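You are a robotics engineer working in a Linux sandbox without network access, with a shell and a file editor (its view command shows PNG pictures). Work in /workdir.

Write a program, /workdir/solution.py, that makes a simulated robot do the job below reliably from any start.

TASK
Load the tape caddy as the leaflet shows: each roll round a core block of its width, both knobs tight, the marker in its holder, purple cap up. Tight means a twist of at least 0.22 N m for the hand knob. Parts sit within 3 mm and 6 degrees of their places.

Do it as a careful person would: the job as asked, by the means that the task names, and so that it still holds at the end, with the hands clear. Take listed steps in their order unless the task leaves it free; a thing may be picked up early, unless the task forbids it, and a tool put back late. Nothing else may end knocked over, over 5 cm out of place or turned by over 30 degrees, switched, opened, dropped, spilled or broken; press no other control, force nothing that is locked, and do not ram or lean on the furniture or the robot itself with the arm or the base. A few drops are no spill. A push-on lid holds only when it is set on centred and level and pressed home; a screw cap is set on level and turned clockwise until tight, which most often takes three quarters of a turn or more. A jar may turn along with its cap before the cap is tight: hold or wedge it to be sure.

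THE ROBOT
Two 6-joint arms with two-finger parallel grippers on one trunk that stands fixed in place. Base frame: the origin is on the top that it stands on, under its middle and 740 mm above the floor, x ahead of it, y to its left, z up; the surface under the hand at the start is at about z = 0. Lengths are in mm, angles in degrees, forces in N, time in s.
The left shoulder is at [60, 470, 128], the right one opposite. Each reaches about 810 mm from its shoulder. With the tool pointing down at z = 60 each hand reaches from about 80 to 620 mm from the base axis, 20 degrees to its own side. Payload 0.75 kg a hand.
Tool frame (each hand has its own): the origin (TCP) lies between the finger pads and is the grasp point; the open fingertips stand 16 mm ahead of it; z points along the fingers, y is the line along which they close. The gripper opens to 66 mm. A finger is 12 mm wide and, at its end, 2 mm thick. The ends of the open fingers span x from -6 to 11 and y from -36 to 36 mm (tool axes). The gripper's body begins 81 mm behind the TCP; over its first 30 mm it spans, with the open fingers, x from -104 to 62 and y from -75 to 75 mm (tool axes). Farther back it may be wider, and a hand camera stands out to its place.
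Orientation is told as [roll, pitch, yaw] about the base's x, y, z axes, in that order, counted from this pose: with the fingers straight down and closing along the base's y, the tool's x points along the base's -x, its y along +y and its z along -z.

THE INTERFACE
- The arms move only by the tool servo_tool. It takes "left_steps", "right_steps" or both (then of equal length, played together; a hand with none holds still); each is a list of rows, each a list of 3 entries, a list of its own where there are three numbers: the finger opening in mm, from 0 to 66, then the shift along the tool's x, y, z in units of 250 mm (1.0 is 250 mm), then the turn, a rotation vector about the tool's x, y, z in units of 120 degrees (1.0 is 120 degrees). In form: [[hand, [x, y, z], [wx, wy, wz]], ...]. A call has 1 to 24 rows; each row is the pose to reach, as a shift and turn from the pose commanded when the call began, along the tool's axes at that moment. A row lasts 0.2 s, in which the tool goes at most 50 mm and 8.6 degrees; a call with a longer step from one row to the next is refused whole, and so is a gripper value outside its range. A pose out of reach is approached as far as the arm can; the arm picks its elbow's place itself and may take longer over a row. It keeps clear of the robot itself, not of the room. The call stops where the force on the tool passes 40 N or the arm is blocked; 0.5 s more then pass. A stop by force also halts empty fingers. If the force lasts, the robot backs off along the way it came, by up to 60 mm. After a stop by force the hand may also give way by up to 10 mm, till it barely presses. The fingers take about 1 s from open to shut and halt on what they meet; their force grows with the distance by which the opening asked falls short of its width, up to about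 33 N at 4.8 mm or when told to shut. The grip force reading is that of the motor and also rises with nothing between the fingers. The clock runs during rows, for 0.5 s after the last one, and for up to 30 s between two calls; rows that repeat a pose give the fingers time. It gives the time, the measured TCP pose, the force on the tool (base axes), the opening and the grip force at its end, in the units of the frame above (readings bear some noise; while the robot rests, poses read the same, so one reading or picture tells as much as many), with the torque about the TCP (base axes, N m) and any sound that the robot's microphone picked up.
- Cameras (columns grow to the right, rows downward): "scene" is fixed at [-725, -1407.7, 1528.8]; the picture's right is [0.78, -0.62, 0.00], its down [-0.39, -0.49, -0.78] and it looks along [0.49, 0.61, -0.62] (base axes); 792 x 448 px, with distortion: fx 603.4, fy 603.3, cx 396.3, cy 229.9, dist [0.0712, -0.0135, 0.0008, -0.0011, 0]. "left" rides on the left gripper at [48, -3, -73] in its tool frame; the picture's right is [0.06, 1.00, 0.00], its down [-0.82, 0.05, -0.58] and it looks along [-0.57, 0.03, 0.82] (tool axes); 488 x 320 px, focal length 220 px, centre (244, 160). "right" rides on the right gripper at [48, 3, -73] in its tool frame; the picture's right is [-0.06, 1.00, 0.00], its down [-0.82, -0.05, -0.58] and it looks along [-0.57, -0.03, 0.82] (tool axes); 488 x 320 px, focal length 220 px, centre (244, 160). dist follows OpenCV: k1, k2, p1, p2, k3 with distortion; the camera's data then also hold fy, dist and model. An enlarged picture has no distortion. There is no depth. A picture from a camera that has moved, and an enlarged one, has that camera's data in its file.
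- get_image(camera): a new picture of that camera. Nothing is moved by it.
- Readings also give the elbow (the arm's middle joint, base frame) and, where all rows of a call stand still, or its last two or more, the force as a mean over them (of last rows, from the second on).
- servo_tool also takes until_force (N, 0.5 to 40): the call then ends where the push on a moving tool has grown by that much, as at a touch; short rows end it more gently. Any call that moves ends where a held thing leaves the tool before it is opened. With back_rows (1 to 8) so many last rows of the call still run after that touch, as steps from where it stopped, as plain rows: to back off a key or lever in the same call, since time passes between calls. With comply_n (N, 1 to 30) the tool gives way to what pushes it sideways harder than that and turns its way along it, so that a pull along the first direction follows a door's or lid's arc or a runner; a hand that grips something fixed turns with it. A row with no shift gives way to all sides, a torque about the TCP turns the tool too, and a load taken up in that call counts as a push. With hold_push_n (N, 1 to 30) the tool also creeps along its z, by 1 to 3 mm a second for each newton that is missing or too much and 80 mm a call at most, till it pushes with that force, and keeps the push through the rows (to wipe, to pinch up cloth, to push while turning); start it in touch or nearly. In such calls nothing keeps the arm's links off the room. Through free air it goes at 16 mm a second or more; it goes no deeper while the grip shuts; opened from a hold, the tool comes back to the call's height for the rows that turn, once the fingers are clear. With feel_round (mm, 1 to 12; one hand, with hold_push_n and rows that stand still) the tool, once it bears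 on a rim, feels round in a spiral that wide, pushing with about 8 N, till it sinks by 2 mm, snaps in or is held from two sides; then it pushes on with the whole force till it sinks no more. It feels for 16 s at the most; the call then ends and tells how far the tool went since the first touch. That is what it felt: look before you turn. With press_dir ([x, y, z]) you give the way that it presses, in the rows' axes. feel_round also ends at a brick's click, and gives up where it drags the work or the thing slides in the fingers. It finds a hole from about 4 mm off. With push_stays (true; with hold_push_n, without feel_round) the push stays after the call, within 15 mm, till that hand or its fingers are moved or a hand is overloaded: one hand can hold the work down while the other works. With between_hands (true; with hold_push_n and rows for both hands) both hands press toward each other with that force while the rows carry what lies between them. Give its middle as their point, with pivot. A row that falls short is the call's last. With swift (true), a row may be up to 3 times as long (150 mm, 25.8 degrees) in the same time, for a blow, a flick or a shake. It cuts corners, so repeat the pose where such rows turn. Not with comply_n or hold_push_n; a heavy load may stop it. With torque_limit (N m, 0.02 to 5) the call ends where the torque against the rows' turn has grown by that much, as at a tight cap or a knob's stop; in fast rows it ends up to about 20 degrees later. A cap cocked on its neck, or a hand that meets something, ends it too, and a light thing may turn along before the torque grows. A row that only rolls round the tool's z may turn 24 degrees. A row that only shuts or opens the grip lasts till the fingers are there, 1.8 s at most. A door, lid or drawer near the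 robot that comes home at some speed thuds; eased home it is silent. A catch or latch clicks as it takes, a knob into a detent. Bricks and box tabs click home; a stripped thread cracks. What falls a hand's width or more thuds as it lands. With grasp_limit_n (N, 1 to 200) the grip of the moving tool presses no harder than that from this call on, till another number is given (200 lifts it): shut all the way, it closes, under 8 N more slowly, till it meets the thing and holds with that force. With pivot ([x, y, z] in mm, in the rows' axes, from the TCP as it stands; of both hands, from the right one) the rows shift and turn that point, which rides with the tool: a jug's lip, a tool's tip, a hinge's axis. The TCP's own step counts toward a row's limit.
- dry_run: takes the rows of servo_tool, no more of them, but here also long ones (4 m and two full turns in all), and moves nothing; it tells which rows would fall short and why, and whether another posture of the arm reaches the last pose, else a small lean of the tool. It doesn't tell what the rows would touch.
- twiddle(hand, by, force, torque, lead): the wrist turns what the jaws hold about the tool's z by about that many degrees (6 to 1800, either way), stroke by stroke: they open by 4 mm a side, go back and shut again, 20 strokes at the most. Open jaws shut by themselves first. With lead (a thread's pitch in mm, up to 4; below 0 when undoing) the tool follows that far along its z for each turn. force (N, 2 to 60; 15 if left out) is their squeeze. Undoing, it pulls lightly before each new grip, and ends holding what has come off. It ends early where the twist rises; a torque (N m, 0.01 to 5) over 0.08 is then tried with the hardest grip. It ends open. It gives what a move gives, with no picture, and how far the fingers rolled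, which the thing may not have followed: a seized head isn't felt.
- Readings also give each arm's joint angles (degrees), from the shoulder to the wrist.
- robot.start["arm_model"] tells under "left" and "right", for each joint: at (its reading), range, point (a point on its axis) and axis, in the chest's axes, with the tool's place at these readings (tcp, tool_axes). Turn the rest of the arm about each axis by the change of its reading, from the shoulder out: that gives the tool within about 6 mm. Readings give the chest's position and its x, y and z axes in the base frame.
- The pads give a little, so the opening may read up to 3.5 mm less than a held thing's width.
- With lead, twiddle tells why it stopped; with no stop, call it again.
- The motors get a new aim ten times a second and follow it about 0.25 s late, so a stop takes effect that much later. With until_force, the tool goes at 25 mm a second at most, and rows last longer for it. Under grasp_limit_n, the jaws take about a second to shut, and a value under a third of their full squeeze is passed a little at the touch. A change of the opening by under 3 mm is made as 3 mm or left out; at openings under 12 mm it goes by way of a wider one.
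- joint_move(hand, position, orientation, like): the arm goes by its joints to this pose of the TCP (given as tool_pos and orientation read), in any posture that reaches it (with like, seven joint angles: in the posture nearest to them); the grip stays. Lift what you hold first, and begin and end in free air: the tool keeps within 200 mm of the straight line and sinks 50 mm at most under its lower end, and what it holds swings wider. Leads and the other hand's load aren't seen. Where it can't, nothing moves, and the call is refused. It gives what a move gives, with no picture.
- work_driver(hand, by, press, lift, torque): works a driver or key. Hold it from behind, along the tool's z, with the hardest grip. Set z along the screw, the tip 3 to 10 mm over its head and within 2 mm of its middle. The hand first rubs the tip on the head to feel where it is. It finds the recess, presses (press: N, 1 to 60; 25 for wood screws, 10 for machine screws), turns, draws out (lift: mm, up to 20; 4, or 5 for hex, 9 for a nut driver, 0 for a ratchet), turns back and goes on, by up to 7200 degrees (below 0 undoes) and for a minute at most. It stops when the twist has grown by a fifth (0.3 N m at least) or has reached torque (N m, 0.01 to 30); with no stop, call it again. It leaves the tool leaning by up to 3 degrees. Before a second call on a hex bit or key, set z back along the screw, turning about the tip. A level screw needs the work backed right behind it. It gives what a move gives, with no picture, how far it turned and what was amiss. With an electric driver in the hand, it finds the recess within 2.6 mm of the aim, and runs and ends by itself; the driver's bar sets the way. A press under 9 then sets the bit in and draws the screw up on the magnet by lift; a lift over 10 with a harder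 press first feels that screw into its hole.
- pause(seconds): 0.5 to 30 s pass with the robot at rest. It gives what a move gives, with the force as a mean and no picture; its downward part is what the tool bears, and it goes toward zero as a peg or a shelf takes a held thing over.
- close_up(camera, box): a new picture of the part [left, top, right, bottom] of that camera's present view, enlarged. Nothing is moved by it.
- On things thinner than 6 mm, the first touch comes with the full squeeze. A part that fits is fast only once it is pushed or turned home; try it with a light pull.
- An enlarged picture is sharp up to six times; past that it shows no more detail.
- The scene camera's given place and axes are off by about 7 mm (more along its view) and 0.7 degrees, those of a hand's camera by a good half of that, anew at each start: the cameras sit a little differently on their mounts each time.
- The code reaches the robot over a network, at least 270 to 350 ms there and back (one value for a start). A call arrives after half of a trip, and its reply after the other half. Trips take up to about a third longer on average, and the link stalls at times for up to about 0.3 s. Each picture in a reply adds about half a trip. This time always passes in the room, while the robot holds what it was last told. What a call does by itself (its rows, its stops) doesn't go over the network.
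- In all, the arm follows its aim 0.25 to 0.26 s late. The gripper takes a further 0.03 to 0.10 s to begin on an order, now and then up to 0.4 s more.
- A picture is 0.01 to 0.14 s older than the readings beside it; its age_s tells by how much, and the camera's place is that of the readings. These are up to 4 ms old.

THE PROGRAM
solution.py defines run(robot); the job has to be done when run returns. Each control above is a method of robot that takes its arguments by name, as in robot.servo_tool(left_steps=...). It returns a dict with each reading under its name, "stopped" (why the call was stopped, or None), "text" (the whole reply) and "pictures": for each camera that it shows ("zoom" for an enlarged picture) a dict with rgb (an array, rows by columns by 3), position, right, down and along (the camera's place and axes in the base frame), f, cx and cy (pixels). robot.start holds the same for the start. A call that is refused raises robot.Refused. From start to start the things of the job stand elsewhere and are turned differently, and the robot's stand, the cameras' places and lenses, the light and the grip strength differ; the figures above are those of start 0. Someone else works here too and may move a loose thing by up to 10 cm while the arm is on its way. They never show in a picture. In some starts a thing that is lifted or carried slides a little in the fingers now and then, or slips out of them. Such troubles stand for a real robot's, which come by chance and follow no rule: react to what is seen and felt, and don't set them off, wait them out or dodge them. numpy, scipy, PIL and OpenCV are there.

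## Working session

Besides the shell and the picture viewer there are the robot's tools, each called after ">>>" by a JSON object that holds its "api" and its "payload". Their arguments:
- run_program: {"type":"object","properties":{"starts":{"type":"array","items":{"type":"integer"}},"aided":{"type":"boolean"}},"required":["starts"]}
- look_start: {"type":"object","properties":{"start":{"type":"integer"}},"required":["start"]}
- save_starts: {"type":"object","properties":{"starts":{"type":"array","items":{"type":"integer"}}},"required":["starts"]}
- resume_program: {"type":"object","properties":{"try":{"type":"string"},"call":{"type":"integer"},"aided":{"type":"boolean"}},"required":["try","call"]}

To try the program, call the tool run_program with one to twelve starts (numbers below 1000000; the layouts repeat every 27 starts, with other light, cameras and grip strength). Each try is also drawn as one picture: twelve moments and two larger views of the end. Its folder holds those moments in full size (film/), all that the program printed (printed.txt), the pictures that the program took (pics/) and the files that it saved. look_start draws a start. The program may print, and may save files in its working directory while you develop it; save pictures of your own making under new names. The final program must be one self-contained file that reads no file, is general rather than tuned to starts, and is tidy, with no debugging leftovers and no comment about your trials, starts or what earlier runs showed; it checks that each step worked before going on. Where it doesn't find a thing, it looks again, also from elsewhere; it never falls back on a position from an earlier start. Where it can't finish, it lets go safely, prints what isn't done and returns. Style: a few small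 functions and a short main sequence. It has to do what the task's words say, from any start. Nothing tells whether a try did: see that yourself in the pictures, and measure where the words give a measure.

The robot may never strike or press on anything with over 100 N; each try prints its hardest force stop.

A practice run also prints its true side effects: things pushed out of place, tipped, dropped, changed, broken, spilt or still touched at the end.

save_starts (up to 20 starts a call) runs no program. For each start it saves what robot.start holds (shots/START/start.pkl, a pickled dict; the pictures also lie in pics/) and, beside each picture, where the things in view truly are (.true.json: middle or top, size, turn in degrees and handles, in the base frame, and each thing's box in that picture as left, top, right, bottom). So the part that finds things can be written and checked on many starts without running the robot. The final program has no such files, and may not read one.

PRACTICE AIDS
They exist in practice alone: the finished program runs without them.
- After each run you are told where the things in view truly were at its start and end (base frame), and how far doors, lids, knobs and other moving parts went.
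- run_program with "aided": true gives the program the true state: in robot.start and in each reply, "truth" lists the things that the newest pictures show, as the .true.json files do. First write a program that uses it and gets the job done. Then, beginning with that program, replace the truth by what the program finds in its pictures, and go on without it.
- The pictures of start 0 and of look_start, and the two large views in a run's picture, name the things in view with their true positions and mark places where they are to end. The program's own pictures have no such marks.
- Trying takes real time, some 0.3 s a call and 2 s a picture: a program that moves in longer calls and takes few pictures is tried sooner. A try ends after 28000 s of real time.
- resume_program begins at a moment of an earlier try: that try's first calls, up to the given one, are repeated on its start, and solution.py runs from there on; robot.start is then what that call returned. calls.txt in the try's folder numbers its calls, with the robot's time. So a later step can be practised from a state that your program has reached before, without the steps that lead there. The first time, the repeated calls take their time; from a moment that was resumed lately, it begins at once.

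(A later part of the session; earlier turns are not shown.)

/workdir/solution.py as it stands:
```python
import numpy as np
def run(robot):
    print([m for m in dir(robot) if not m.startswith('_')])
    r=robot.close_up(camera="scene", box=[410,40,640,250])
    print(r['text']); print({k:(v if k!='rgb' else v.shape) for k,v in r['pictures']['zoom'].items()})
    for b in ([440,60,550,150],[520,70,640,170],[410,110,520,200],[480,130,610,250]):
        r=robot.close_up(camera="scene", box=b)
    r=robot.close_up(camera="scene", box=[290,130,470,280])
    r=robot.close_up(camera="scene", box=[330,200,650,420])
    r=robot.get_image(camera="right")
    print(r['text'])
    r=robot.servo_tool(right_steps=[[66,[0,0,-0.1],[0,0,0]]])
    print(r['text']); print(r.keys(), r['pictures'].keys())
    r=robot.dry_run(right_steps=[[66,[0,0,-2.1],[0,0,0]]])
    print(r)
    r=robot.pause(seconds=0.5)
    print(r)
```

>>> {"api": "run_program", "payload": {"starts": [6]}}

```text
start 6: the program ran to its end; ended at 6 s after 11 calls; force stops 0; side effects: none; picture: runs/003_start6/film.png
truly, at the start (base frame, mm): caddy base middle [392.0, 4.0, 72.0], turned -93.0 degrees; thick core block middle [363.0, -478.0, 25.0], turned -169.0 degrees; blue court tape middle [233.0, 245.0, 31.0], turned -92.0 degrees; thin core block middle [446.0, -235.0, 19.0], turned -90.0 degrees; green court tape middle [295.0, 362.0, 19.0], turned -92.0 degrees; thick core block middle [265.0, -239.0, 31.0], turned -5.0 degrees; red court tape middle [428.0, 357.0, 31.0], turned -92.0 degrees; thick core block middle [514.0, -235.0, 31.0], turned -90.0 degrees; orange court tape middle [463.0, 235.0, 31.0], turned -92.0 degrees; thin core block middle [378.0, -235.0, 19.0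], turned -90.0 degrees; yellow court tape middle [348.0, 240.0, 19.0], turned -92.0 degrees; carrying yoke middle [348.0, -318.0, 13.0], turned 0.0 degrees; chalk marker middle [508.0, -380.0, 65.0], turned -90.0 degrees; hand knob middle [285.0, -378.0, 17.0], turned 140.0 degrees; parts tray middle [378.0, -300.0, 13.0], turned -90.0 degrees; parts tray middle [350.0, 300.0, 8.0], turned -92.0 degrees
truly, at the end (base frame, mm): caddy base middle [392.0, 4.0, 72.0], turned -93.0 degrees; thick core block middle [363.0, -478.0, 25.0], turned -169.0 degrees; blue court tape middle [233.0, 245.0, 31.0], turned -92.0 degrees; thin core block middle [446.0, -235.0, 19.0], turned -90.0 degrees; green court tape middle [295.0, 362.0, 19.0], turned -92.0 degrees; thick core block middle [265.0, -239.0, 31.0], turned -5.0 degrees; red court tape middle [428.0, 357.0, 31.0], turned -92.0 degrees; thick core block middle [514.0, -235.0, 31.0], turned -90.0 degrees; orange court tape middle [463.0, 235.0, 31.0], turned -92.0 degrees; thin core block middle [378.0, -235.0, 19.0], turned -90.0 degrees; yellow court tape middle [348.0, 240.0, 19.0], turned -92.0 degrees; carrying yoke middle [348.0, -318.0, 13.0], turned 0.0 degrees; chalk marker middle [508.0, -380.0, 65.0], turned -90.0 degrees; hand knob middle [285.0, -378.0, 17.0], turned 140.0 degrees; parts tray middle [378.0, -300.0, 13.0], turned -90.0 degrees; parts tray middle [350.0, 300.0, 8.0], turned -92.0 degrees
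], [0.0, 1.0, 0.0], [0.0, 0.0, 1.0]]
dict_keys(['stopped', 'text', 't', 'left_tool_pos', 'left_orientation', 'left_ft_force', 'left_ft_torque', 'left_finger_gap', 'left_grip_force', 'left_joint angles', 'left_elbow', 'right_tool_pos', 'right_orientation', 'right_ft_force', 'right_ft_torque', 'right_finger_gap', 'right_grip_force', 'right_joint angles', 'right_elbow', "right joints allow a turn about the tool's z of", 'chest position', 'chest axes', 'pictures']) dict_keys([])
{'stopped': None, 'text': 'right hand would fall short: row 1 (row 1: joint 5 at its end (1 is at the shoulder); short by 434.0 mm and 0.0 degrees; no clear posture reaches the last pose from here)', 'right hand would fall short': 'row 1 (row 1: joint 5 at its end (1 is at the shoulder); short by 434.0 mm and 0.0 degrees; no clear posture reaches the last pose from here)', 'pictures': {}}
{'stopped': None, 'text': 't: 6.2\nleft_tool_pos: [346.2, 66.4, 217.8]\nleft_orientation: [0.9, 0.7, -0.3]\nleft_ft_force: [-5.0, 5.5, -3.3]\nleft_mean force: [-4.56, 6.37, -3.79]\nleft_ft_torque: [-0.11, -0.1, 0.02]\nleft_finger_gap: 66.0\nleft_grip_force: 0.2\nleft_joint angles: [54.7, 31.0, 0.0, 46.9, 0.1, 103.3, 54.4]\nleft_elbow: [179.1, 301.9, 355.1]\nright_tool_pos: [291.7, -198.6, 291.0]\nright_orientation: [-0.4, 0.5, 0.3]\nright_ft_force: [-3.8, -4.6, -4.3]\nright_mean force: [-2.96, -4.26, -4.02]\nright_ft_torque: [0.09, -0.1, 0.02]\nright_finger_gap: 66.0\nright_grip_force: 0.1\nright_joint angles: [49.5, 1.2, 0.0, 76.4, 0.1, 103.0, 49.1]\nright_elbow: [103.0, -419.9, 426.9]\nchest position: [0.1, -0.0, 127.9]\nchest axes: [[1.0, 0.0, 0.0], [0.0, 1.0, 0.0], [0.0, 0.0, 1.0]]', 't': 6.2, 'left_tool_pos': [346.2, 66.4, 217.8], 'left_orientation': [0.9, 0.7, -0.3], 'left_ft_force': [-5.0, 5.5, -3.3], 'left_mean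 force': [-4.56, 6.37, -3.79], 'left_ft_torque': [-0.11, -0.1, 0.02], 'left_finger_gap': 66.0, 'left_grip_force': 0.2, 'left_joint angles': [54.7, 31.0, 0.0, 46.9, 0.1, 103.3, 54.4], 'left_elbow': [179.1, 301.9, 355.1], 'right_tool_pos': [291.7, -198.6, 291.0], 'right_orientation': [-0.4, 0.5, 0.3], 'right_ft_force': [-3.8, -4.6, -4.3], 'right_mean force': [-2.96, -4.26, -4.02], 'right_ft_torque': [0.09, -0.1, 0.02], 'right_finger_gap': 66.0, 'right_grip_force': 0.1, 'right_joint angles': [49.5, 1.2, 0.0, 76.4, 0.1, 103.0, 49.1], 'right_elbow': [103.0, -419.9, 426.9], 'chest position': [0.1, -0.0, 127.9], 'chest axes': [[1.0, 0.0, 0.0], [0.0, 1.0, 0.0], [0.0, 0.0, 1.0]], 'pictures': {}}
```

```bash
cd /workdir; ls -R runs/003_start6; cat runs/003_start6/printed.txt | head -80; cat runs/003_start6/calls.txt
```

```text
runs/003_start6:
calls.txt
film
film.png
pics
printed.txt
solution.py

runs/003_start6/film:
00_0s.png
01_0s.png
02_0s.png
03_6s.png
04_6s.png
05_6s.png
06_6s.png
07_6s.png
08_6s.png
09_6s.png
10_6s.png
11_6s.png

runs/003_start6/pics:
000_left.json
000_left.png
000_right.json
000_right.png
000_scene.json
000_scene.png
001_zoom.json
001_zoom.png
002_zoom.json
002_zoom.png
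003_zoom.json
003_zoom.png
004_zoom.json
004_zoom.png
005_zoom.json
005_zoom.png
006_zoom.json
006_zoom.png
007_zoom.json
007_zoom.png
008_right.json
008_right.png
['Refused', 'start']
2.14 times; it has an f, cx and cy of its own
{'position': array([ -60.7, -852.8,  426.6]), 'right': array([ 0.8644, -0.5029,  0.    ]), 'down': array([-0.1941, -0.3337, -0.9225]), 'along': array([ 0.4639,  0.7973, -0.3861]), 'f': 1291.9, 'cx': 122.9, 'cy': 404.0, 'age_s': 0.07, 'rgb': (447, 792, 3)}
taken
t: 4.6
left_tool_pos: [346.2, 66.4, 217.8]
left_orientation: [0.9, 0.7, -0.3]
left_ft_force: [-5.2, 6.8, -3.9]
left_ft_torque: [-0.08, -0.1, -0.01]
left_finger_gap: 66.0
left_grip_force: 0.1
left_joint angles: [54.7, 31.0, 0.0, 46.9, 0.1, 103.3, 54.4]
left_elbow: [179.1, 301.9, 355.1]
right_tool_pos: [291.6, -198.8, 290.6]
right_orientation: [-0.4, 0.5, 0.3]
right_ft_force: [-3.5, -3.9, -3.5]
right_ft_torque: [0.05, -0.1, 0.01]
right_finger_gap: 66.0
right_grip_force: 0.0
right_joint angles: [49.5, 1.2, 0.0, 76.6, 0.1, 102.9, 49.1]
right_elbow: [103.0, -419.9, 426.9]
right joints allow a turn about the tool's z of: [120.0, -220.0]
chest position: [0.1, -0.0, 127.9]
chest axes: [[1.0, 0.0, 0.0], [0.0, 1.0, 0.0], [0.0, 0.0, 1.0]]
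dict_keys(['stopped', 'text', 't', 'left_tool_pos', 'left_orientation', 'left_ft_force', 'left_ft_torque', 'left_finger_gap', 'left_grip_force', 'left_joint angles', 'left_elbow', 'right_tool_pos', 'right_orientation', 'right_ft_force', 'right_ft_torque', 'right_finger_gap', 'right_grip_force', 'right_joint angles', 'right_elbow', "right joints allow a turn about the tool's z of", 'chest position', 'chest axes', 'pictures']) dict_keys([])
{'stopped': None, 'text': 'right hand would fall short: row 1 (row 1: joint 5 at its end (1 is at the shoulder); short by 434.0 mm and 0.0 degrees; no clear posture reaches the last pose from here)', 'right hand would fall short': 'row 1 (row 1: joint 5 at its end (1 is at the shoulder); short by 434.0 mm and 0.0 degrees; no clear posture reaches the last pose from here)', 'pictures': {}}
{'stopped': None, 'text': 't: 6.2\nleft_tool_pos: [346.2, 66.4, 217.8]\nleft_orientation: [0.9, 0.7, -0.3]\nleft_ft_force: [-5.0, 5.5, -3.3]\nleft_mean force: [-4.56, 6.37, -3.79]\nleft_ft_torque: [-0.11, -0.1, 0.02]\nleft_finger_gap: 66.0\nleft_grip_force: 0.2\nleft_joint angles: [54.7, 31.0, 0.0, 46.9, 0.1, 103.3, 54.4]\nleft_elbow: [179.1, 301.9, 355.1]\nright_tool_pos: [291.7, -198.6, 291.0]\nright_orientation: [-0.4, 0.5, 0.3]\nright_ft_force: [-3.8, -4.6, -4.3]\nright_mean force: [-2.96, -4.26, -4.02]\nright_ft_torque: [0.09, -0.1, 0.02]\nright_finger_gap: 66.0\nright_grip_force: 0.1\nright_joint angles: [49.5, 1.2, 0.0, 76.4, 0.1, 103.0, 49.1]\nright_elbow: [103.0, -419.9, 426.9]\nchest position: [0.1, -0.0, 127.9]\nchest axes: [[1.0, 0.0, 0.0], [0.0, 1.0, 0.0], [0.0, 0.0, 1.0]]', 't': 6.2, 'left_tool_pos': [346.2, 66.4, 217.8], 'left_orientation': [0.9, 0.7, -0.3], 'left_ft_force': [-5.0, 5.5, -3.3], 'left_mean force': [-4.56, 6.37, -3.79], 'left_ft_torque':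 [-0.11, -0.1, 0.02], 'left_finger_gap': 66.0, 'left_grip_force': 0.2, 'left_joint angles': [54.7, 31.0, 0.0, 46.9, 0.1, 103.3, 54.4], 'left_elbow': [179.1, 301.9, 355.1], 'right_tool_pos': [291.7, -198.6, 291.0], 'right_orientation': [-0.4, 0.5, 0.3], 'right_ft_force': [-3.8, -4.6, -4.3], 'right_mean force': [-2.96, -4.26, -4.02], 'right_ft_torque': [0.09, -0.1, 0.02], 'right_finger_gap': 66.0, 'right_grip_force': 0.1, 'right_joint angles': [49.5, 1.2, 0.0, 76.4, 0.1, 103.0, 49.1], 'right_elbow': [103.0, -419.9, 426.9], 'chest position': [0.1, -0.0, 127.9], 'chest axes': [[1.0, 0.0, 0.0], [0.0, 1.0, 0.0], [0.0, 0.0, 1.0]], 'pictures': {}}
1 0.2 s close_up
2 0.6 s close_up
3 1.1 s close_up
4 1.6 s close_up
5 2.0 s close_up
6 2.5 s close_up
7 3.0 s close_up
8 3.5 s get_image
9 4.6 s servo_tool
10 4.9 s dry_run
11 6.2 s pause
```

View /workdir/runs/003_start6/pics/001_zoom.png

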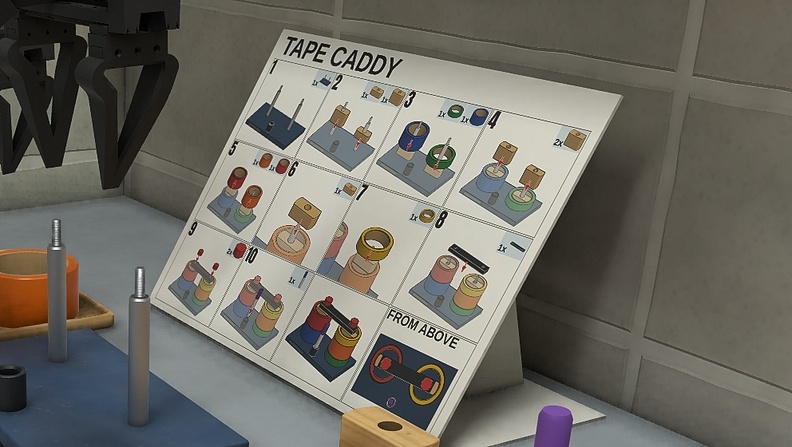

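View /workdir/runs/003_start6/pics/006_zoom.png

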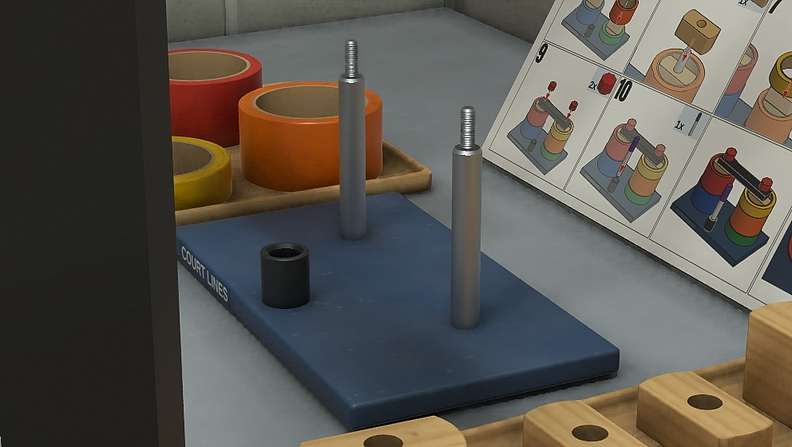

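View /workdir/runs/003_start6/pics/007_zoom.png

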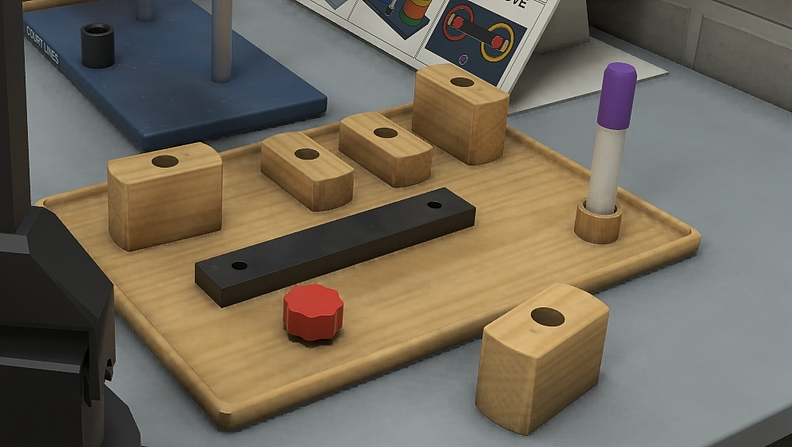

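View /workdir/runs/003_start6/pics/005_zoom.png

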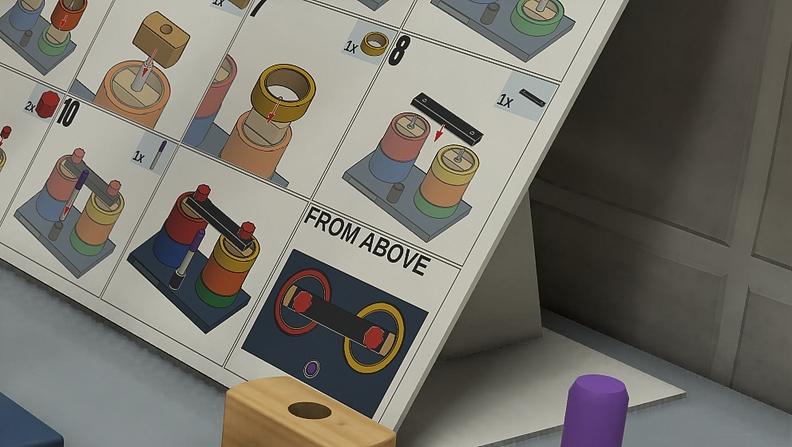

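```bash
cd /workdir; mkdir -p dev
cat > dev/base0.py <<'EOF'
import numpy as np, pickle
from scipy.spatial.transform import Rotation as Rot
R0=np.diag([-1.,1,-1])
def rpy(r,p,y): return Rot.from_euler('xyz',[r,p,y],degrees=True).as_matrix()@R0
class Log:
    def __init__(s,robot):
        s.r=robot; s.log=[]; s.last=robot.start; s.Refused=robot.Refused; s.start=robot.start; s.add('start',{},robot.start)
    def add(s,n,k,r):
        d={a:b for a,b in r.items() if a not in('pictures',)}
        d['pictures']={c:{a:b for a,b in p.items() if a!='rgb'} for c,p in r.get('pictures',{}).items()}
        s.log.append((n,k,d))
    def __getattr__(s,n):
        def f(**k):
            r=getattr(s.r,n)(**k); s.add(n,k,r)
            if 'left_tool_pos' in r: s.last=r
            return r
        return f
    def save(s): pickle.dump(s.log,open('log.pkl','wb'))
def pose(rb,h): return np.array(rb.last[h+'_tool_pos']),rpy(*rb.last[h+'_orientation'])
def go(rb,h,p,R,grip=66,step=40,n_it=1,**kw):
    for it in range(n_it):
        p0,Rm=pose(rb,h)
        d=Rm.T@(np.array(p,float)-p0); w=Rot.from_matrix(Rm.T@R).as_rotvec(degrees=True)
        n=int(max(1,np.ceil(np.linalg.norm(d)/step),np.ceil(np.linalg.norm(w)/8)))
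        if n>23:
            f=0.5; go(rb,h,p0+f*(np.array(p)-p0),Rm@Rot.from_rotvec(w*f,degrees=True).as_matrix(),grip,step); return go(rb,h,p,R,grip,step,n_it)
        rows=[[grip,list(d*(i+1)/n/250),list(w*(i+1)/n/120)] for i in range(n)]
        r=rb.servo_tool(**{h+'_steps':rows+rows[-1:]},**kw)
        p1,R1=pose(rb,h)
        print(h,'t',r['t'],'err',np.round(p1-p,1),np.round(Rot.from_matrix(R1@R.T).as_rotvec(degrees=True),1),r[h+'_ft_force'],r['stopped'])
    return r
EOF
cat > dev/e1.py <<'EOF'
def run(robot):
    rb=Log(robot)
    try:
        go(rb,'left',[300,250,280],rpy(0,0,0))
        for h,sg in(('right',-1),('left',1)):
            for (x,y,z,yaw) in [(250,300,300,0),(350,300,300,0),(450,300,260,0),(450,300,200,45),(350,350,200,90),(350,250,170,0),(300,200,250,-45),(350,120,230,0),(380,90,200,0),(380,90,200,-45),(380,90,200,-90),(380,90,200,45),(380,90,200,90),(300,120,200,0),(220,50,200,0),(220,50,120,0),(220,50,120,-60),(250,250,250,0),(200,400,250,0)]:
                go(rb,h,[x,sg*y,z],rpy(0,0,sg*yaw),n_it=2)
                rb.get_image(camera=h)
        go(rb,'right',[380,-100,230],rpy(0,-30,0),n_it=1)
        go(rb,'right',[380,-60,250],rpy(0,-45,0),n_it=1)
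        rb.get_image(camera='right')
    finally: rb.save()
EOF
cat dev/base0.py dev/e1.py > solution.py
```

```text
(no output)
```

>>> {"api": "run_program", "payload": {"starts": [0], "aided": true}}

```text
start 0: the program ran to its end; ended at 155 s after 118 calls; force stops 0; side effects: none; picture: runs/004_start0/film.png
truly, at the start (base frame, mm): caddy base middle [378.0, 0.0, 72.0], turned -90.0 degrees; thick core block middle [382.0, -480.0, 25.0], turned 97.0 degrees; blue court tape middle [263.0, 240.0, 31.0], turned -90.0 degrees; thin core block middle [446.0, -235.0, 19.0], turned -90.0 degrees; green court tape middle [320.0, 360.0, 19.0], turned -90.0 degrees; thick core block middle [310.0, -235.0, 31.0], turned -90.0 degrees; red court tape middle [453.0, 360.0, 31.0], turned -90.0 degrees; thick core block middle [514.0, -235.0, 31.0], turned -90.0 degrees; orange court tape middle [493.0, 240.0, 31.0], turned -90.0 degrees; thin core block middle [378.0, -235.0, 19.0], turned -90.0 degrees; yellow court tape middle [378.0, 240.0, 19.0], turned -90.0 degrees; carrying yoke middle [366.0, -318.0, 13.0], turned -4.0 degrees; chalk marker middle [508.0, -380.0, 65.0], turned -90.0 degrees; hand knob middle [155.0, -257.0, 11.0], turned 79.0 degrees; parts tray middle [378.0, -300.0, 13.0], turned -90.0 degrees; parts tray middle [378.0, 300.0, 8.0], turned -90.0 degrees
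truly, at the end (base frame, mm): caddy base middle [378.0, 0.0, 72.0], turned -90.0 degrees; thick core block middle [382.0, -480.0, 25.0], turned 97.0 degrees; blue court tape middle [263.0, 240.0, 31.0], turned -90.0 degrees; thin core block middle [446.0, -235.0, 19.0], turned -90.0 degrees; green court tape middle [320.0, 360.0, 19.0], turned -90.0 degrees; thick core block middle [310.0, -235.0, 31.0], turned -90.0 degrees; red court tape middle [453.0, 360.0, 31.0], turned -90.0 degrees; thick core block middle [514.0, -235.0, 31.0], turned -90.0 degrees; orange court tape middle [493.0, 240.0, 31.0], turned -90.0 degrees; thin core block middle [378.0, -235.0, 19.0], turned -90.0 degrees; yellow court tape middle [378.0, 240.0, 19.0], turned -90.0 degrees; carrying yoke middle [366.0, -318.0, 13.0], turned -4.0 degrees; chalk marker middle [508.0, -380.0, 65.0], turned -90.0 degrees; hand knob middle [155.0, -257.0, 11.0], turned 79.0 degrees; parts tray middle [378.0, 300.0, 8.0], turned -90.0 degrees; parts tray middle [378.0, -300.0, 13.0], turned -90.0 degrees
0.2] [-3.7, 0.4, -1.7] None
left t 87.8 err [ 4.4 -2.1 -5.9] [ 0.2  0.2 -0.1] [7.9, -3.5, 2.0] None
left t 89.0 err [ 1.4 -0.9 -0.5] [-0.  -0.1 -0.1] [8.0, -2.6, 1.8] None
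left t 91.6 err [-3.6 -1.3  2.8] [ 0.1 -0.4 -0.2] [5.3, -2.4, 2.7] None
left t 92.8 err [-2.4  1.4  3.1] [ 0.  -0.3  0.2] [0.2, 0.5, 1.0] None
left t 96.6 err [-0.3  2.9 -1. ] [0.2 0.4 0.7] [-3.9, 3.4, -2.0] None
left t 97.8 err [ 1.2 -0.5  0.3] [-0.1 -0.1 -0.2] [-4.3, 3.9, -2.4] None
left t 100.4 err [ 1.4 -1.6 -7.3] [0.7 0.1 0.1] [-0.1, -0.3, -3.9] None
left t 101.6 err [ 0.1 -0.2 -0.9] [ 0.4 -0.1 -0. ] [-0.2, 0.1, -4.0] None
left t 104.3 err [-1.7  1.8 10.4] [-1.  -0.8 -0.5] [-5.7, 6.8, -5.2] None
left t 105.5 err [-0.7 -0.3  1.8] [0.  0.2 0. ] [-3.0, 2.0, -0.9] None
left t 107.3 err [-1.5 -1.1 -2. ] [ 0.2  0.4 -0.1] [-6.3, 7.2, -4.0] None
left t 108.5 err [ 0.  -1.1 -0.3] [ 0.   0.  -0.1] [-6.8, 8.1, -4.9] None
left t 111.1 err [ 1.2 -1.5 -0.2] [-0.1 -0.3  0.3] [-3.9, 3.6, -1.2] None
left t 112.3 err [ 1.1 -0.5 -2.8] [ 0.1  0.1 -0.2] [5.0, -6.3, 3.7] None
left t 114.9 err [ 0.5  0.4 -3.6] [0.2 0.4 0.4] [2.2, -3.8, 0.3] None
left t 116.1 err [ 0.9  1.8 -3.4] [0.6 0.2 0.1] [2.5, -2.7, -1.4] None
left t 120.9 err [ 0.5 -0.6 -0.4] [-0.1  0.2 -0.3] [8.3, -9.2, 3.1] None
left t 122.1 err [ 0.5 -0.6 -0.4] [-0.1  0.2 -0.3] [8.5, -8.9, 2.8] None
left t 124.8 err [ 0.3 -0.3  0.7] [ 0.  -0.3  0.4] [7.4, -8.0, 2.5] None
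left t 126.0 err [ 0.4 -0.3  0.7] [ 0.  -0.3  0.1] [8.5, -9.6, 3.9] None
left t 129.8 err [-1.4  0.3  2.8] [-0.1 -0.1 -0. ] [4.6, -7.9, 4.0] None
left t 131.0 err [-1.  -0.1  1.9] [-0.3 -0.2 -0.2] [2.8, -3.0, 0.0] None
left t 133.0 err [-1.7  4.7  4. ] [-0.1 -0.4 -0.2] [-1.6, 4.2, -1.6] None
left t 134.2 err [-1.1  0.8 -0.9] [ 0.1 -0.1 -0.1] [-2.1, 6.7, -1.8] None
left t 136.1 err [ 1.7 -5.3  4.8] [-0.8 -0.3 -0. ] [1.2, -1.5, 2.6] None
left t 137.3 err [-0.4  0.4 -2.9] [ 0.3  0.3 -0. ] [1.5, -3.0, 2.1] None
left t 140.3 err [ 0.2  1.  -3.6] [0.5 0.2 0.1] [-1.3, 2.4, -1.1] None
left t 141.5 err [ 0.3  0.8 -3.6] [0.4 0.1 0.1] [1.3, -1.0, -0.8] None
left t 144.6 err [-0.3 -2.   2.1] [-0.9 -0.2 -0.3] [3.9, -4.6, 2.1] None
left t 145.7 err [-0.8  0.4  1.8] [-0.4  0.2  0.1] [2.0, -1.8, 0.6] None
left t 148.0 err [0.9 0.5 0. ] [-0.2 -0.4  0.4] [3.6, -1.9, 1.8] None
left t 149.2 err [-0.3  0.8 -0.1] [ 0.   0.  -0.1] [3.4, -1.3, 1.0] None
right t 152.4 err [-1.  -2.6 -8.3] [-0.9  1.  -0.1] [-2.7, -5.9, -2.3] None
right t 154.0 err [-0.7  0.8  0.1] [-0.2  0.1 -0. ] [-3.6, -7.0, -1.1] None
```

```bash
cd /workdir; ls runs/004_start0 runs/004_start0/pics | head -30; cat > dev/mont.py <<'EOF'
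import sys,cv2,numpy as np,os
def mont(files,out,cols=4,w=400):
    ims=[]
    for f in files:
        im=cv2.imread(f) if isinstance(f,str) else f
        im=cv2.resize(im,(w,int(w*im.shape[0]/im.shape[1])),interpolation=cv2.INTER_AREA)
        if isinstance(f,str): cv2.putText(im,os.path.basename(f)[:-4],(4,16),0,.5,(0,255,255),1)
        ims.append(im)
    h=max(i.shape[0] for i in ims)
    ims=[np.pad(i,((0,h-i.shape[0]),(0,0),(0,0))) for i in ims]
    while len(ims)%cols: ims.append(np.zeros_like(ims[0]))
    cv2.imwrite(out,np.vstack([np.hstack(ims[i:i+cols]) for i in range(0,len(ims),cols)]))
if __name__=='__main__': mont(sys.argv[3:],'tmp/m.png',int(sys.argv[1]),int(sys.argv[2]))
EOF
python3 dev/mont.py 4 400 $(ls runs/004_start0/pics/*right.png | tail -n +2)
```

```text
runs/004_start0:
calls.txt
film
film.png
log.pkl
pics
printed.txt
solution.py

runs/004_start0/pics:
000_left.json
000_left.png
000_right.json
000_right.png
000_scene.json
000_scene.png
004_right.json
004_right.png
008_right.json
008_right.png
012_right.json
012_right.png
015_right.json
015_right.png
019_right.json
019_right.png
023_right.json
023_right.png
027_right.json
027_right.png
```

View /workdir/tmp/m.png

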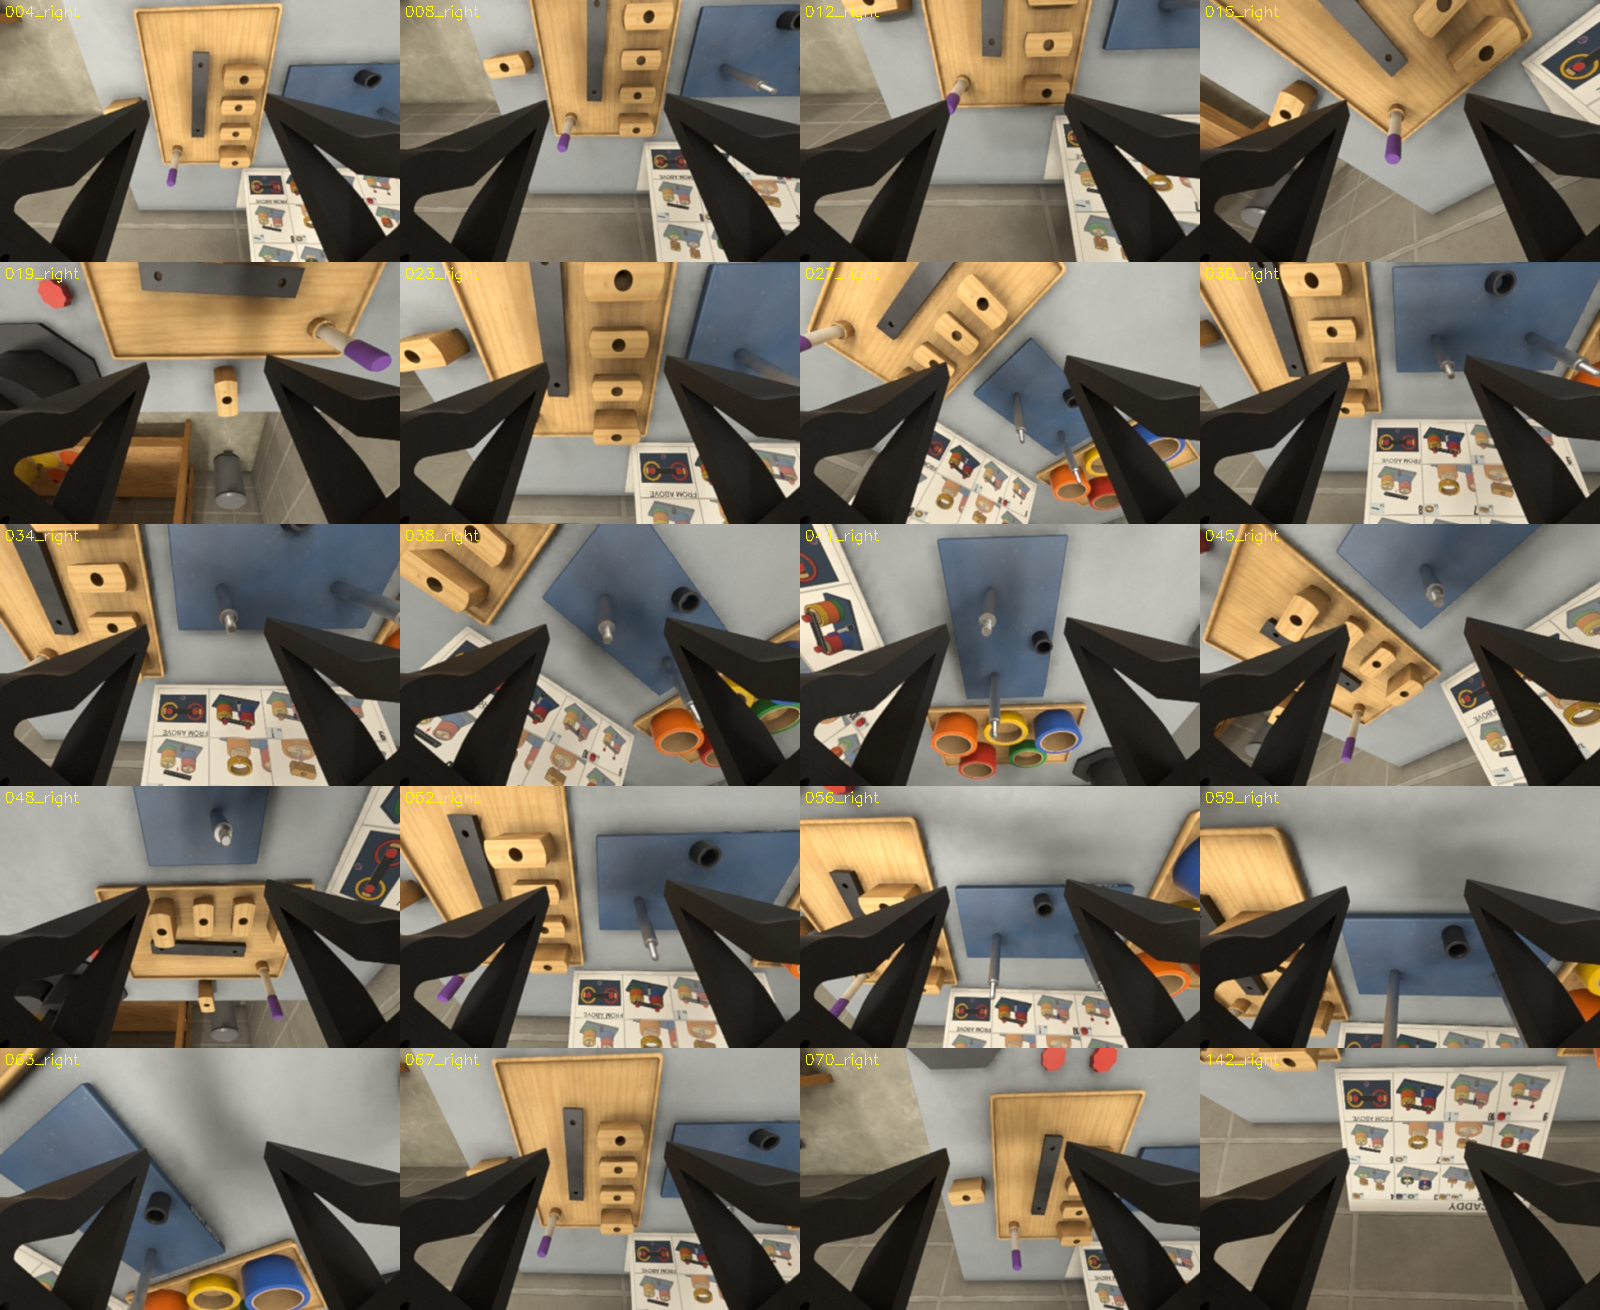

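```bash
cd /workdir; cat > dev/vis0.py <<'EOF'
import numpy as np, cv2, json, pickle
from scipy.spatial.transform import Rotation as Rot
from scipy.optimize import least_squares
def loadpic(path):
    d=json.load(open(path[:-4]+'.json')); d={k:(np.array(v) if isinstance(v,list) else v) for k,v in d.items()}
    d['rgb']=cv2.imread(path)[:,:,::-1].copy(); return d
def camT(p):
    R=np.array([p['right'],p['down'],p['along']]).T
    u,_,vt=np.linalg.svd(R); T=np.eye(4); T[:3,:3]=u@vt; T[:3,3]=p['position']; return T
def proj(p,T,X):
    Y=(np.asarray(X,float)-T[:3,3])@T[:3,:3]
    return np.stack([p['cx']+p['f']*Y[...,0]/Y[...,2],p['cy']+p['f']*Y[...,1]/Y[...,2]],-1)
def se3(v):
    T=np.eye(4); T[:3,:3]=Rot.from_rotvec(v[3:6],degrees=True).as_matrix(); T[:3,3]=v[:3]; return T
def ap(T,X): return np.asarray(X,float)@T[:3,:3].T+T[:3,3]
def back(p,T,uv,z):
    d=T[:3,:3]@np.array([(uv[0]-p['cx'])/p['f'],(uv[1]-p['cy'])/p['f'],1]); return T[:3,3]+d*(z-T[2,3])/d[2]
EOF
python3 - <<'EOF'
import sys; sys.path.insert(0,'dev')
from vis0 import *
p=loadpic('runs/003_start6/pics/006_zoom.png'); T=camT(p)
print(p['f'])
B=se3([392,4,0,0,0,-3])
# plate corners: near(-x,-y) top (350,408), bottom (352,428); (+x,-y) top (620,351) bottom(618,374); (+x,+y) top (403,194)
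def res(v):
    T2=T@se3([0,0,0,*v[:3]]); h=v[3]
    X=ap(B,[[-80,-140,h],[-80,-140,0],[80,-140,h],[80,-140,0],[80,140,h]])
    return (proj(p,T2,X)-[[350,408],[352,429],[620,351],[618,374],[403,194]]).ravel()
s=least_squares(res,[0,0,0,12]); print(s.x,s.fun.round(1)); T2=T@se3([0,0,0,*s.x[:3]]); h=s.x[3]
Bi=np.linalg.inv(B)
for n,uv in dict(rodR=(464.5,322),rodL=(353.5,234),holder=(286,299)).items(): print(n,ap(Bi,back(p,T2,uv,h)).round(1))
for n,c in dict(R=(0,-65),L=(0,65)).items():
  for z in (14,100,114,116,120,143): print(n,z,proj(p,T2,ap(B,[*c,z])).round(1), np.linalg.norm(ap(B,[*c,z])-T[:3,3])/p['f'])
EOF
python3 -c "
import cv2
a=cv2.imread('/workdir/runs/003_start6/pics/006_zoom.png')
cv2.imwrite('/workdir/tmp/a.png',cv2.resize(a[20:350,240:510],None,fx=3,fy=3,interpolation=cv2.INTER_CUBIC))"
```

```text
1800.4
[-0.86177629 -0.07457489 -1.38529771 11.86783783] [ 0.4  1.2 -1.6  1.2  1.7  2.8  2.3 -0.4 -2.9 -4.8]
rodR [ 21.2 -68.5  11.9]
rodL [18.6 78.2 11.9]
holder [-57.8   1.2  11.9]
R 14 [427.7 322.5] 0.5552087738382215
R 100 [430.6 176.4] 0.5372566977055786
R 114 [431.1 151.6] 0.5346812237739256
R 116 [431.2 148. ] 0.5343215236309693
R 120 [431.3 140.9] 0.5336083337519378
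R 143 [432.1  99.3] 0.5296697310173875
L 14 [334.6 242.5] 0.6154575609223165
L 100 [334.2 108.2] 0.599312928259527
L 114 [334.1  85.6] 0.5970052242701803
L 116 [334.1  82.3] 0.5966830962620159
L 120 [334.1  75.8] 0.5960445290404275
L 143 [334.   37.8] 0.5925210972661963
```

View /workdir/tmp/a.png

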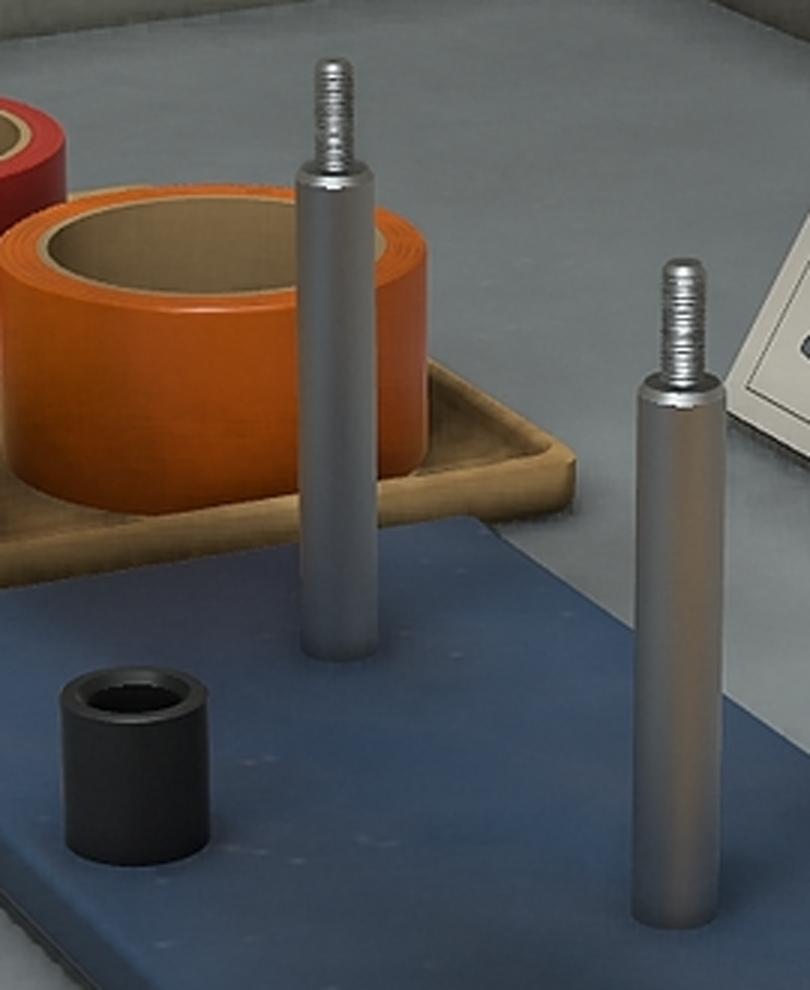

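```bash
cd /workdir; cat >> dev/vis0.py <<'EOF'
R0=np.diag([-1.,1,-1])
def rpy(r,p,y): return Rot.from_euler('xyz',[r,p,y],degrees=True).as_matrix()@R0
def toolT(r,h):
    T=np.eye(4); T[:3,:3]=rpy(*r[h+'_orientation']); T[:3,3]=r[h+'_tool_pos']; return T
J6=[0,1,3,4,5,6]
def turn(pt,ax,deg):
    T=np.eye(4); T[:3,:3]=Rot.from_rotvec(np.array(ax)*deg,degrees=True).as_matrix(); T[:3,3]=pt-T[:3,:3]@pt; return T
def axes(am,q,chest=(0,0,128.)):
    T=np.eye(4); P=[];A=[]
    for j in J6:
        pt=np.array(am['point'][j])+chest; ax=np.array(am['axis'][j]); ax=ax/np.linalg.norm(ax)
        P.append(ap(T,pt)); A.append(T[:3,:3]@ax); T=T@turn(pt,ax,q[j]-am['at'][j])
    E=np.eye(4); E[:3,:3]=np.array(am['tool_axes']).T; E[:3,3]=np.array(am['tcp'])+chest
    return np.array(P),np.array(A),T@E
def bend(P,A,d):
    T=np.eye(4)
    for p,a,x in zip(P,A,d): T=T@turn(p,a,x)
    return T
def circle(r,c=(0,0),n=32):
    a=np.arange(n)*2*np.pi/n; return np.c_[c[0]+r*np.cos(a),c[1]+r*np.sin(a)]
def rect(a,b,r=0):
    if not r: return np.array([[a,b],[-a,b],[-a,-b],[a,-b]],float)
    o=[]
    for k,(sx,sy) in enumerate([(1,1),(-1,1),(-1,-1),(1,-1)]):
        t=(k+np.linspace(0,1,4))*np.pi/2; o.append(np.c_[sx*(a-r)+r*np.cos(t),sy*(b-r)+r*np.sin(t)])
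    return np.vstack(o)
def blockshape(R=37,w=17):
    t=np.linspace(-1,1,7)*np.arcsin(w/R); a=np.c_[R*np.cos(t),R*np.sin(t)]; return np.vstack([a,-a])
D0=dict(plate=12.,rodx=75.,rody=20.,sh=119.,hx=0.,hy=-58.,hr=13.,hz=40.,hi=11.,bh=9.,bw=17.,bR=37.,ri=38.,yh=4.7,yx=75.,trayz=15.)
def shape(name,size,D):
    # returns solids [(outline,z0,z1)], rings [(outline,z)] ; origin at foot
    if name=='caddy base':
        S=[(rect(140,80),0,D['plate'])];Rg=[]
        for s in(-1,1):
            c=(s*D['rodx'],D['rody']); S+=[(circle(8,c),D['plate'],D['sh']),(circle(4,c),D['sh'],143)]
        c=(D['hx'],D['hy']); S.append((circle(D['hr'],c),D['plate'],D['hz'])); return S,[]
    if 'block' in name: return [(blockshape(D['bR'],D['bw']),0,size[2])],[(circle(D['bh']),size[2])]
    if 'tape' in name: return [(circle(size[0]/2,n=48),0,size[2])],[(circle(D['ri'],n=48),size[2])]
    if 'yoke' in name: return [(rect(97,16),0,14)],[(circle(D['yh'],(s*D['yx'],0)),14) for s in(-1,1)]
    if 'knob' in name: return [(circle(16.3),6,21)],[]
    if 'marker' in name: return [(circle(8.5),20,78),(circle(10),78,118)],[]
    if 'tray' in name: return [(rect(125,180,12),0,D['trayz']-3)],[]
def thingT(t): return se3([t['centre'][0],t['centre'][1],t['foot_top_z'][0],0,0,t['yaw']])
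def loadrun(run):
    import glob
    log=pickle.load(open(run+'/log.pkl','rb')); fs=sorted(glob.glob(run+'/pics/*.png')); fs=[f for f in fs if '/000_' not in f]
    out=[];k=0; last=None
    for i,(n,kw,r) in enumerate(log):
        if 'left_tool_pos' in r: last=r
        if n in('get_image','close_up'):
            p=loadpic(fs[k]); p['file']=fs[k]; k+=1; p['hand']=kw['camera']; p['read']=last; p['truth']=r.get('truth'); p['i']=i; out.append(p)
    return log,out
EOF
cat > dev/a1.py <<'EOF'
import sys; sys.path.insert(0,'dev')
from vis0 import *
np.set_printoptions(precision=2,suppress=True,linewidth=170)
log,pics=loadrun(sys.argv[1]); am=log[0][2]['arm_model']
print(type(pics[0]['truth']), pics[0]['truth'][0] if isinstance(pics[0]['truth'],list) else pics[0]['truth'].keys())
for h in('right','left'):
    obs=[]
    for p in pics:
        if p['hand']!=h: continue
        P,A,E=axes(am[h],p['read'][h+'_joint angles']); Tt=toolT(p['read'],h)
        p['PA']=P,A; p['dfk']=E[:3,3]-Tt[:3,3]
        for t in p['truth']:
            if any(k in t['name'] for k in('block','tape','knob')) and 'box' in t:
                S,_=shape(t['name'],t['size'],D0); o,z0,z1=S[0]
                obs.append((p,ap(thingT(t),np.vstack([np.c_[o,np.full(len(o),z)] for z in(z0,z1)])),np.array(t['box'])))
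    print(np.abs([p['dfk'] for p in pics if p['hand']==h]).max(0), np.linalg.inv(Tt)@camT(obs[-1][0]))
    def res(v):
        r=[]
        for p in pics:
            if p['hand']==h: p['T']=bend(*p['PA'],v[:6])@camT(p)@se3(v[6:12])
        for p,X,b in obs:
            u=proj(p,p['T'],X); r.append(np.r_[u.min(0),u.max(0)]-b)
        return np.r_[np.clip(np.ravel(r),-60,60),v[6:9]/2,v[9:]*2]
    v=np.zeros(12)
    for sc in(10,3,1.5): v=least_squares(res,v,loss='cauchy',f_scale=sc).x
    r=res(v); print(h,v,np.percentile(np.abs(r),[25,50,75]))
    np.save(f'tmp/v_{h}.npy',v)
EOF
python3 dev/a1.py runs/004_start0
```

```text
<class 'list'> {'name': 'caddy base', 'centre': [378.0, 0.0, 72.0], 'size': [280.0, 160.0, 143.0], 'yaw': -90.0, 'tilt': 0, 'foot_top_z': [0.0, 143.0]}Traceback (most recent call last):
  File "/workdir/dev/a1.py", line 16, in <module>
    print(np.abs([p['dfk'] for p in pics if p['hand']==h]).max(0), np.linalg.inv(Tt)@camT(obs[-1][0]))
                                                                                          ~~~^^^^
IndexError: list index out of range
```

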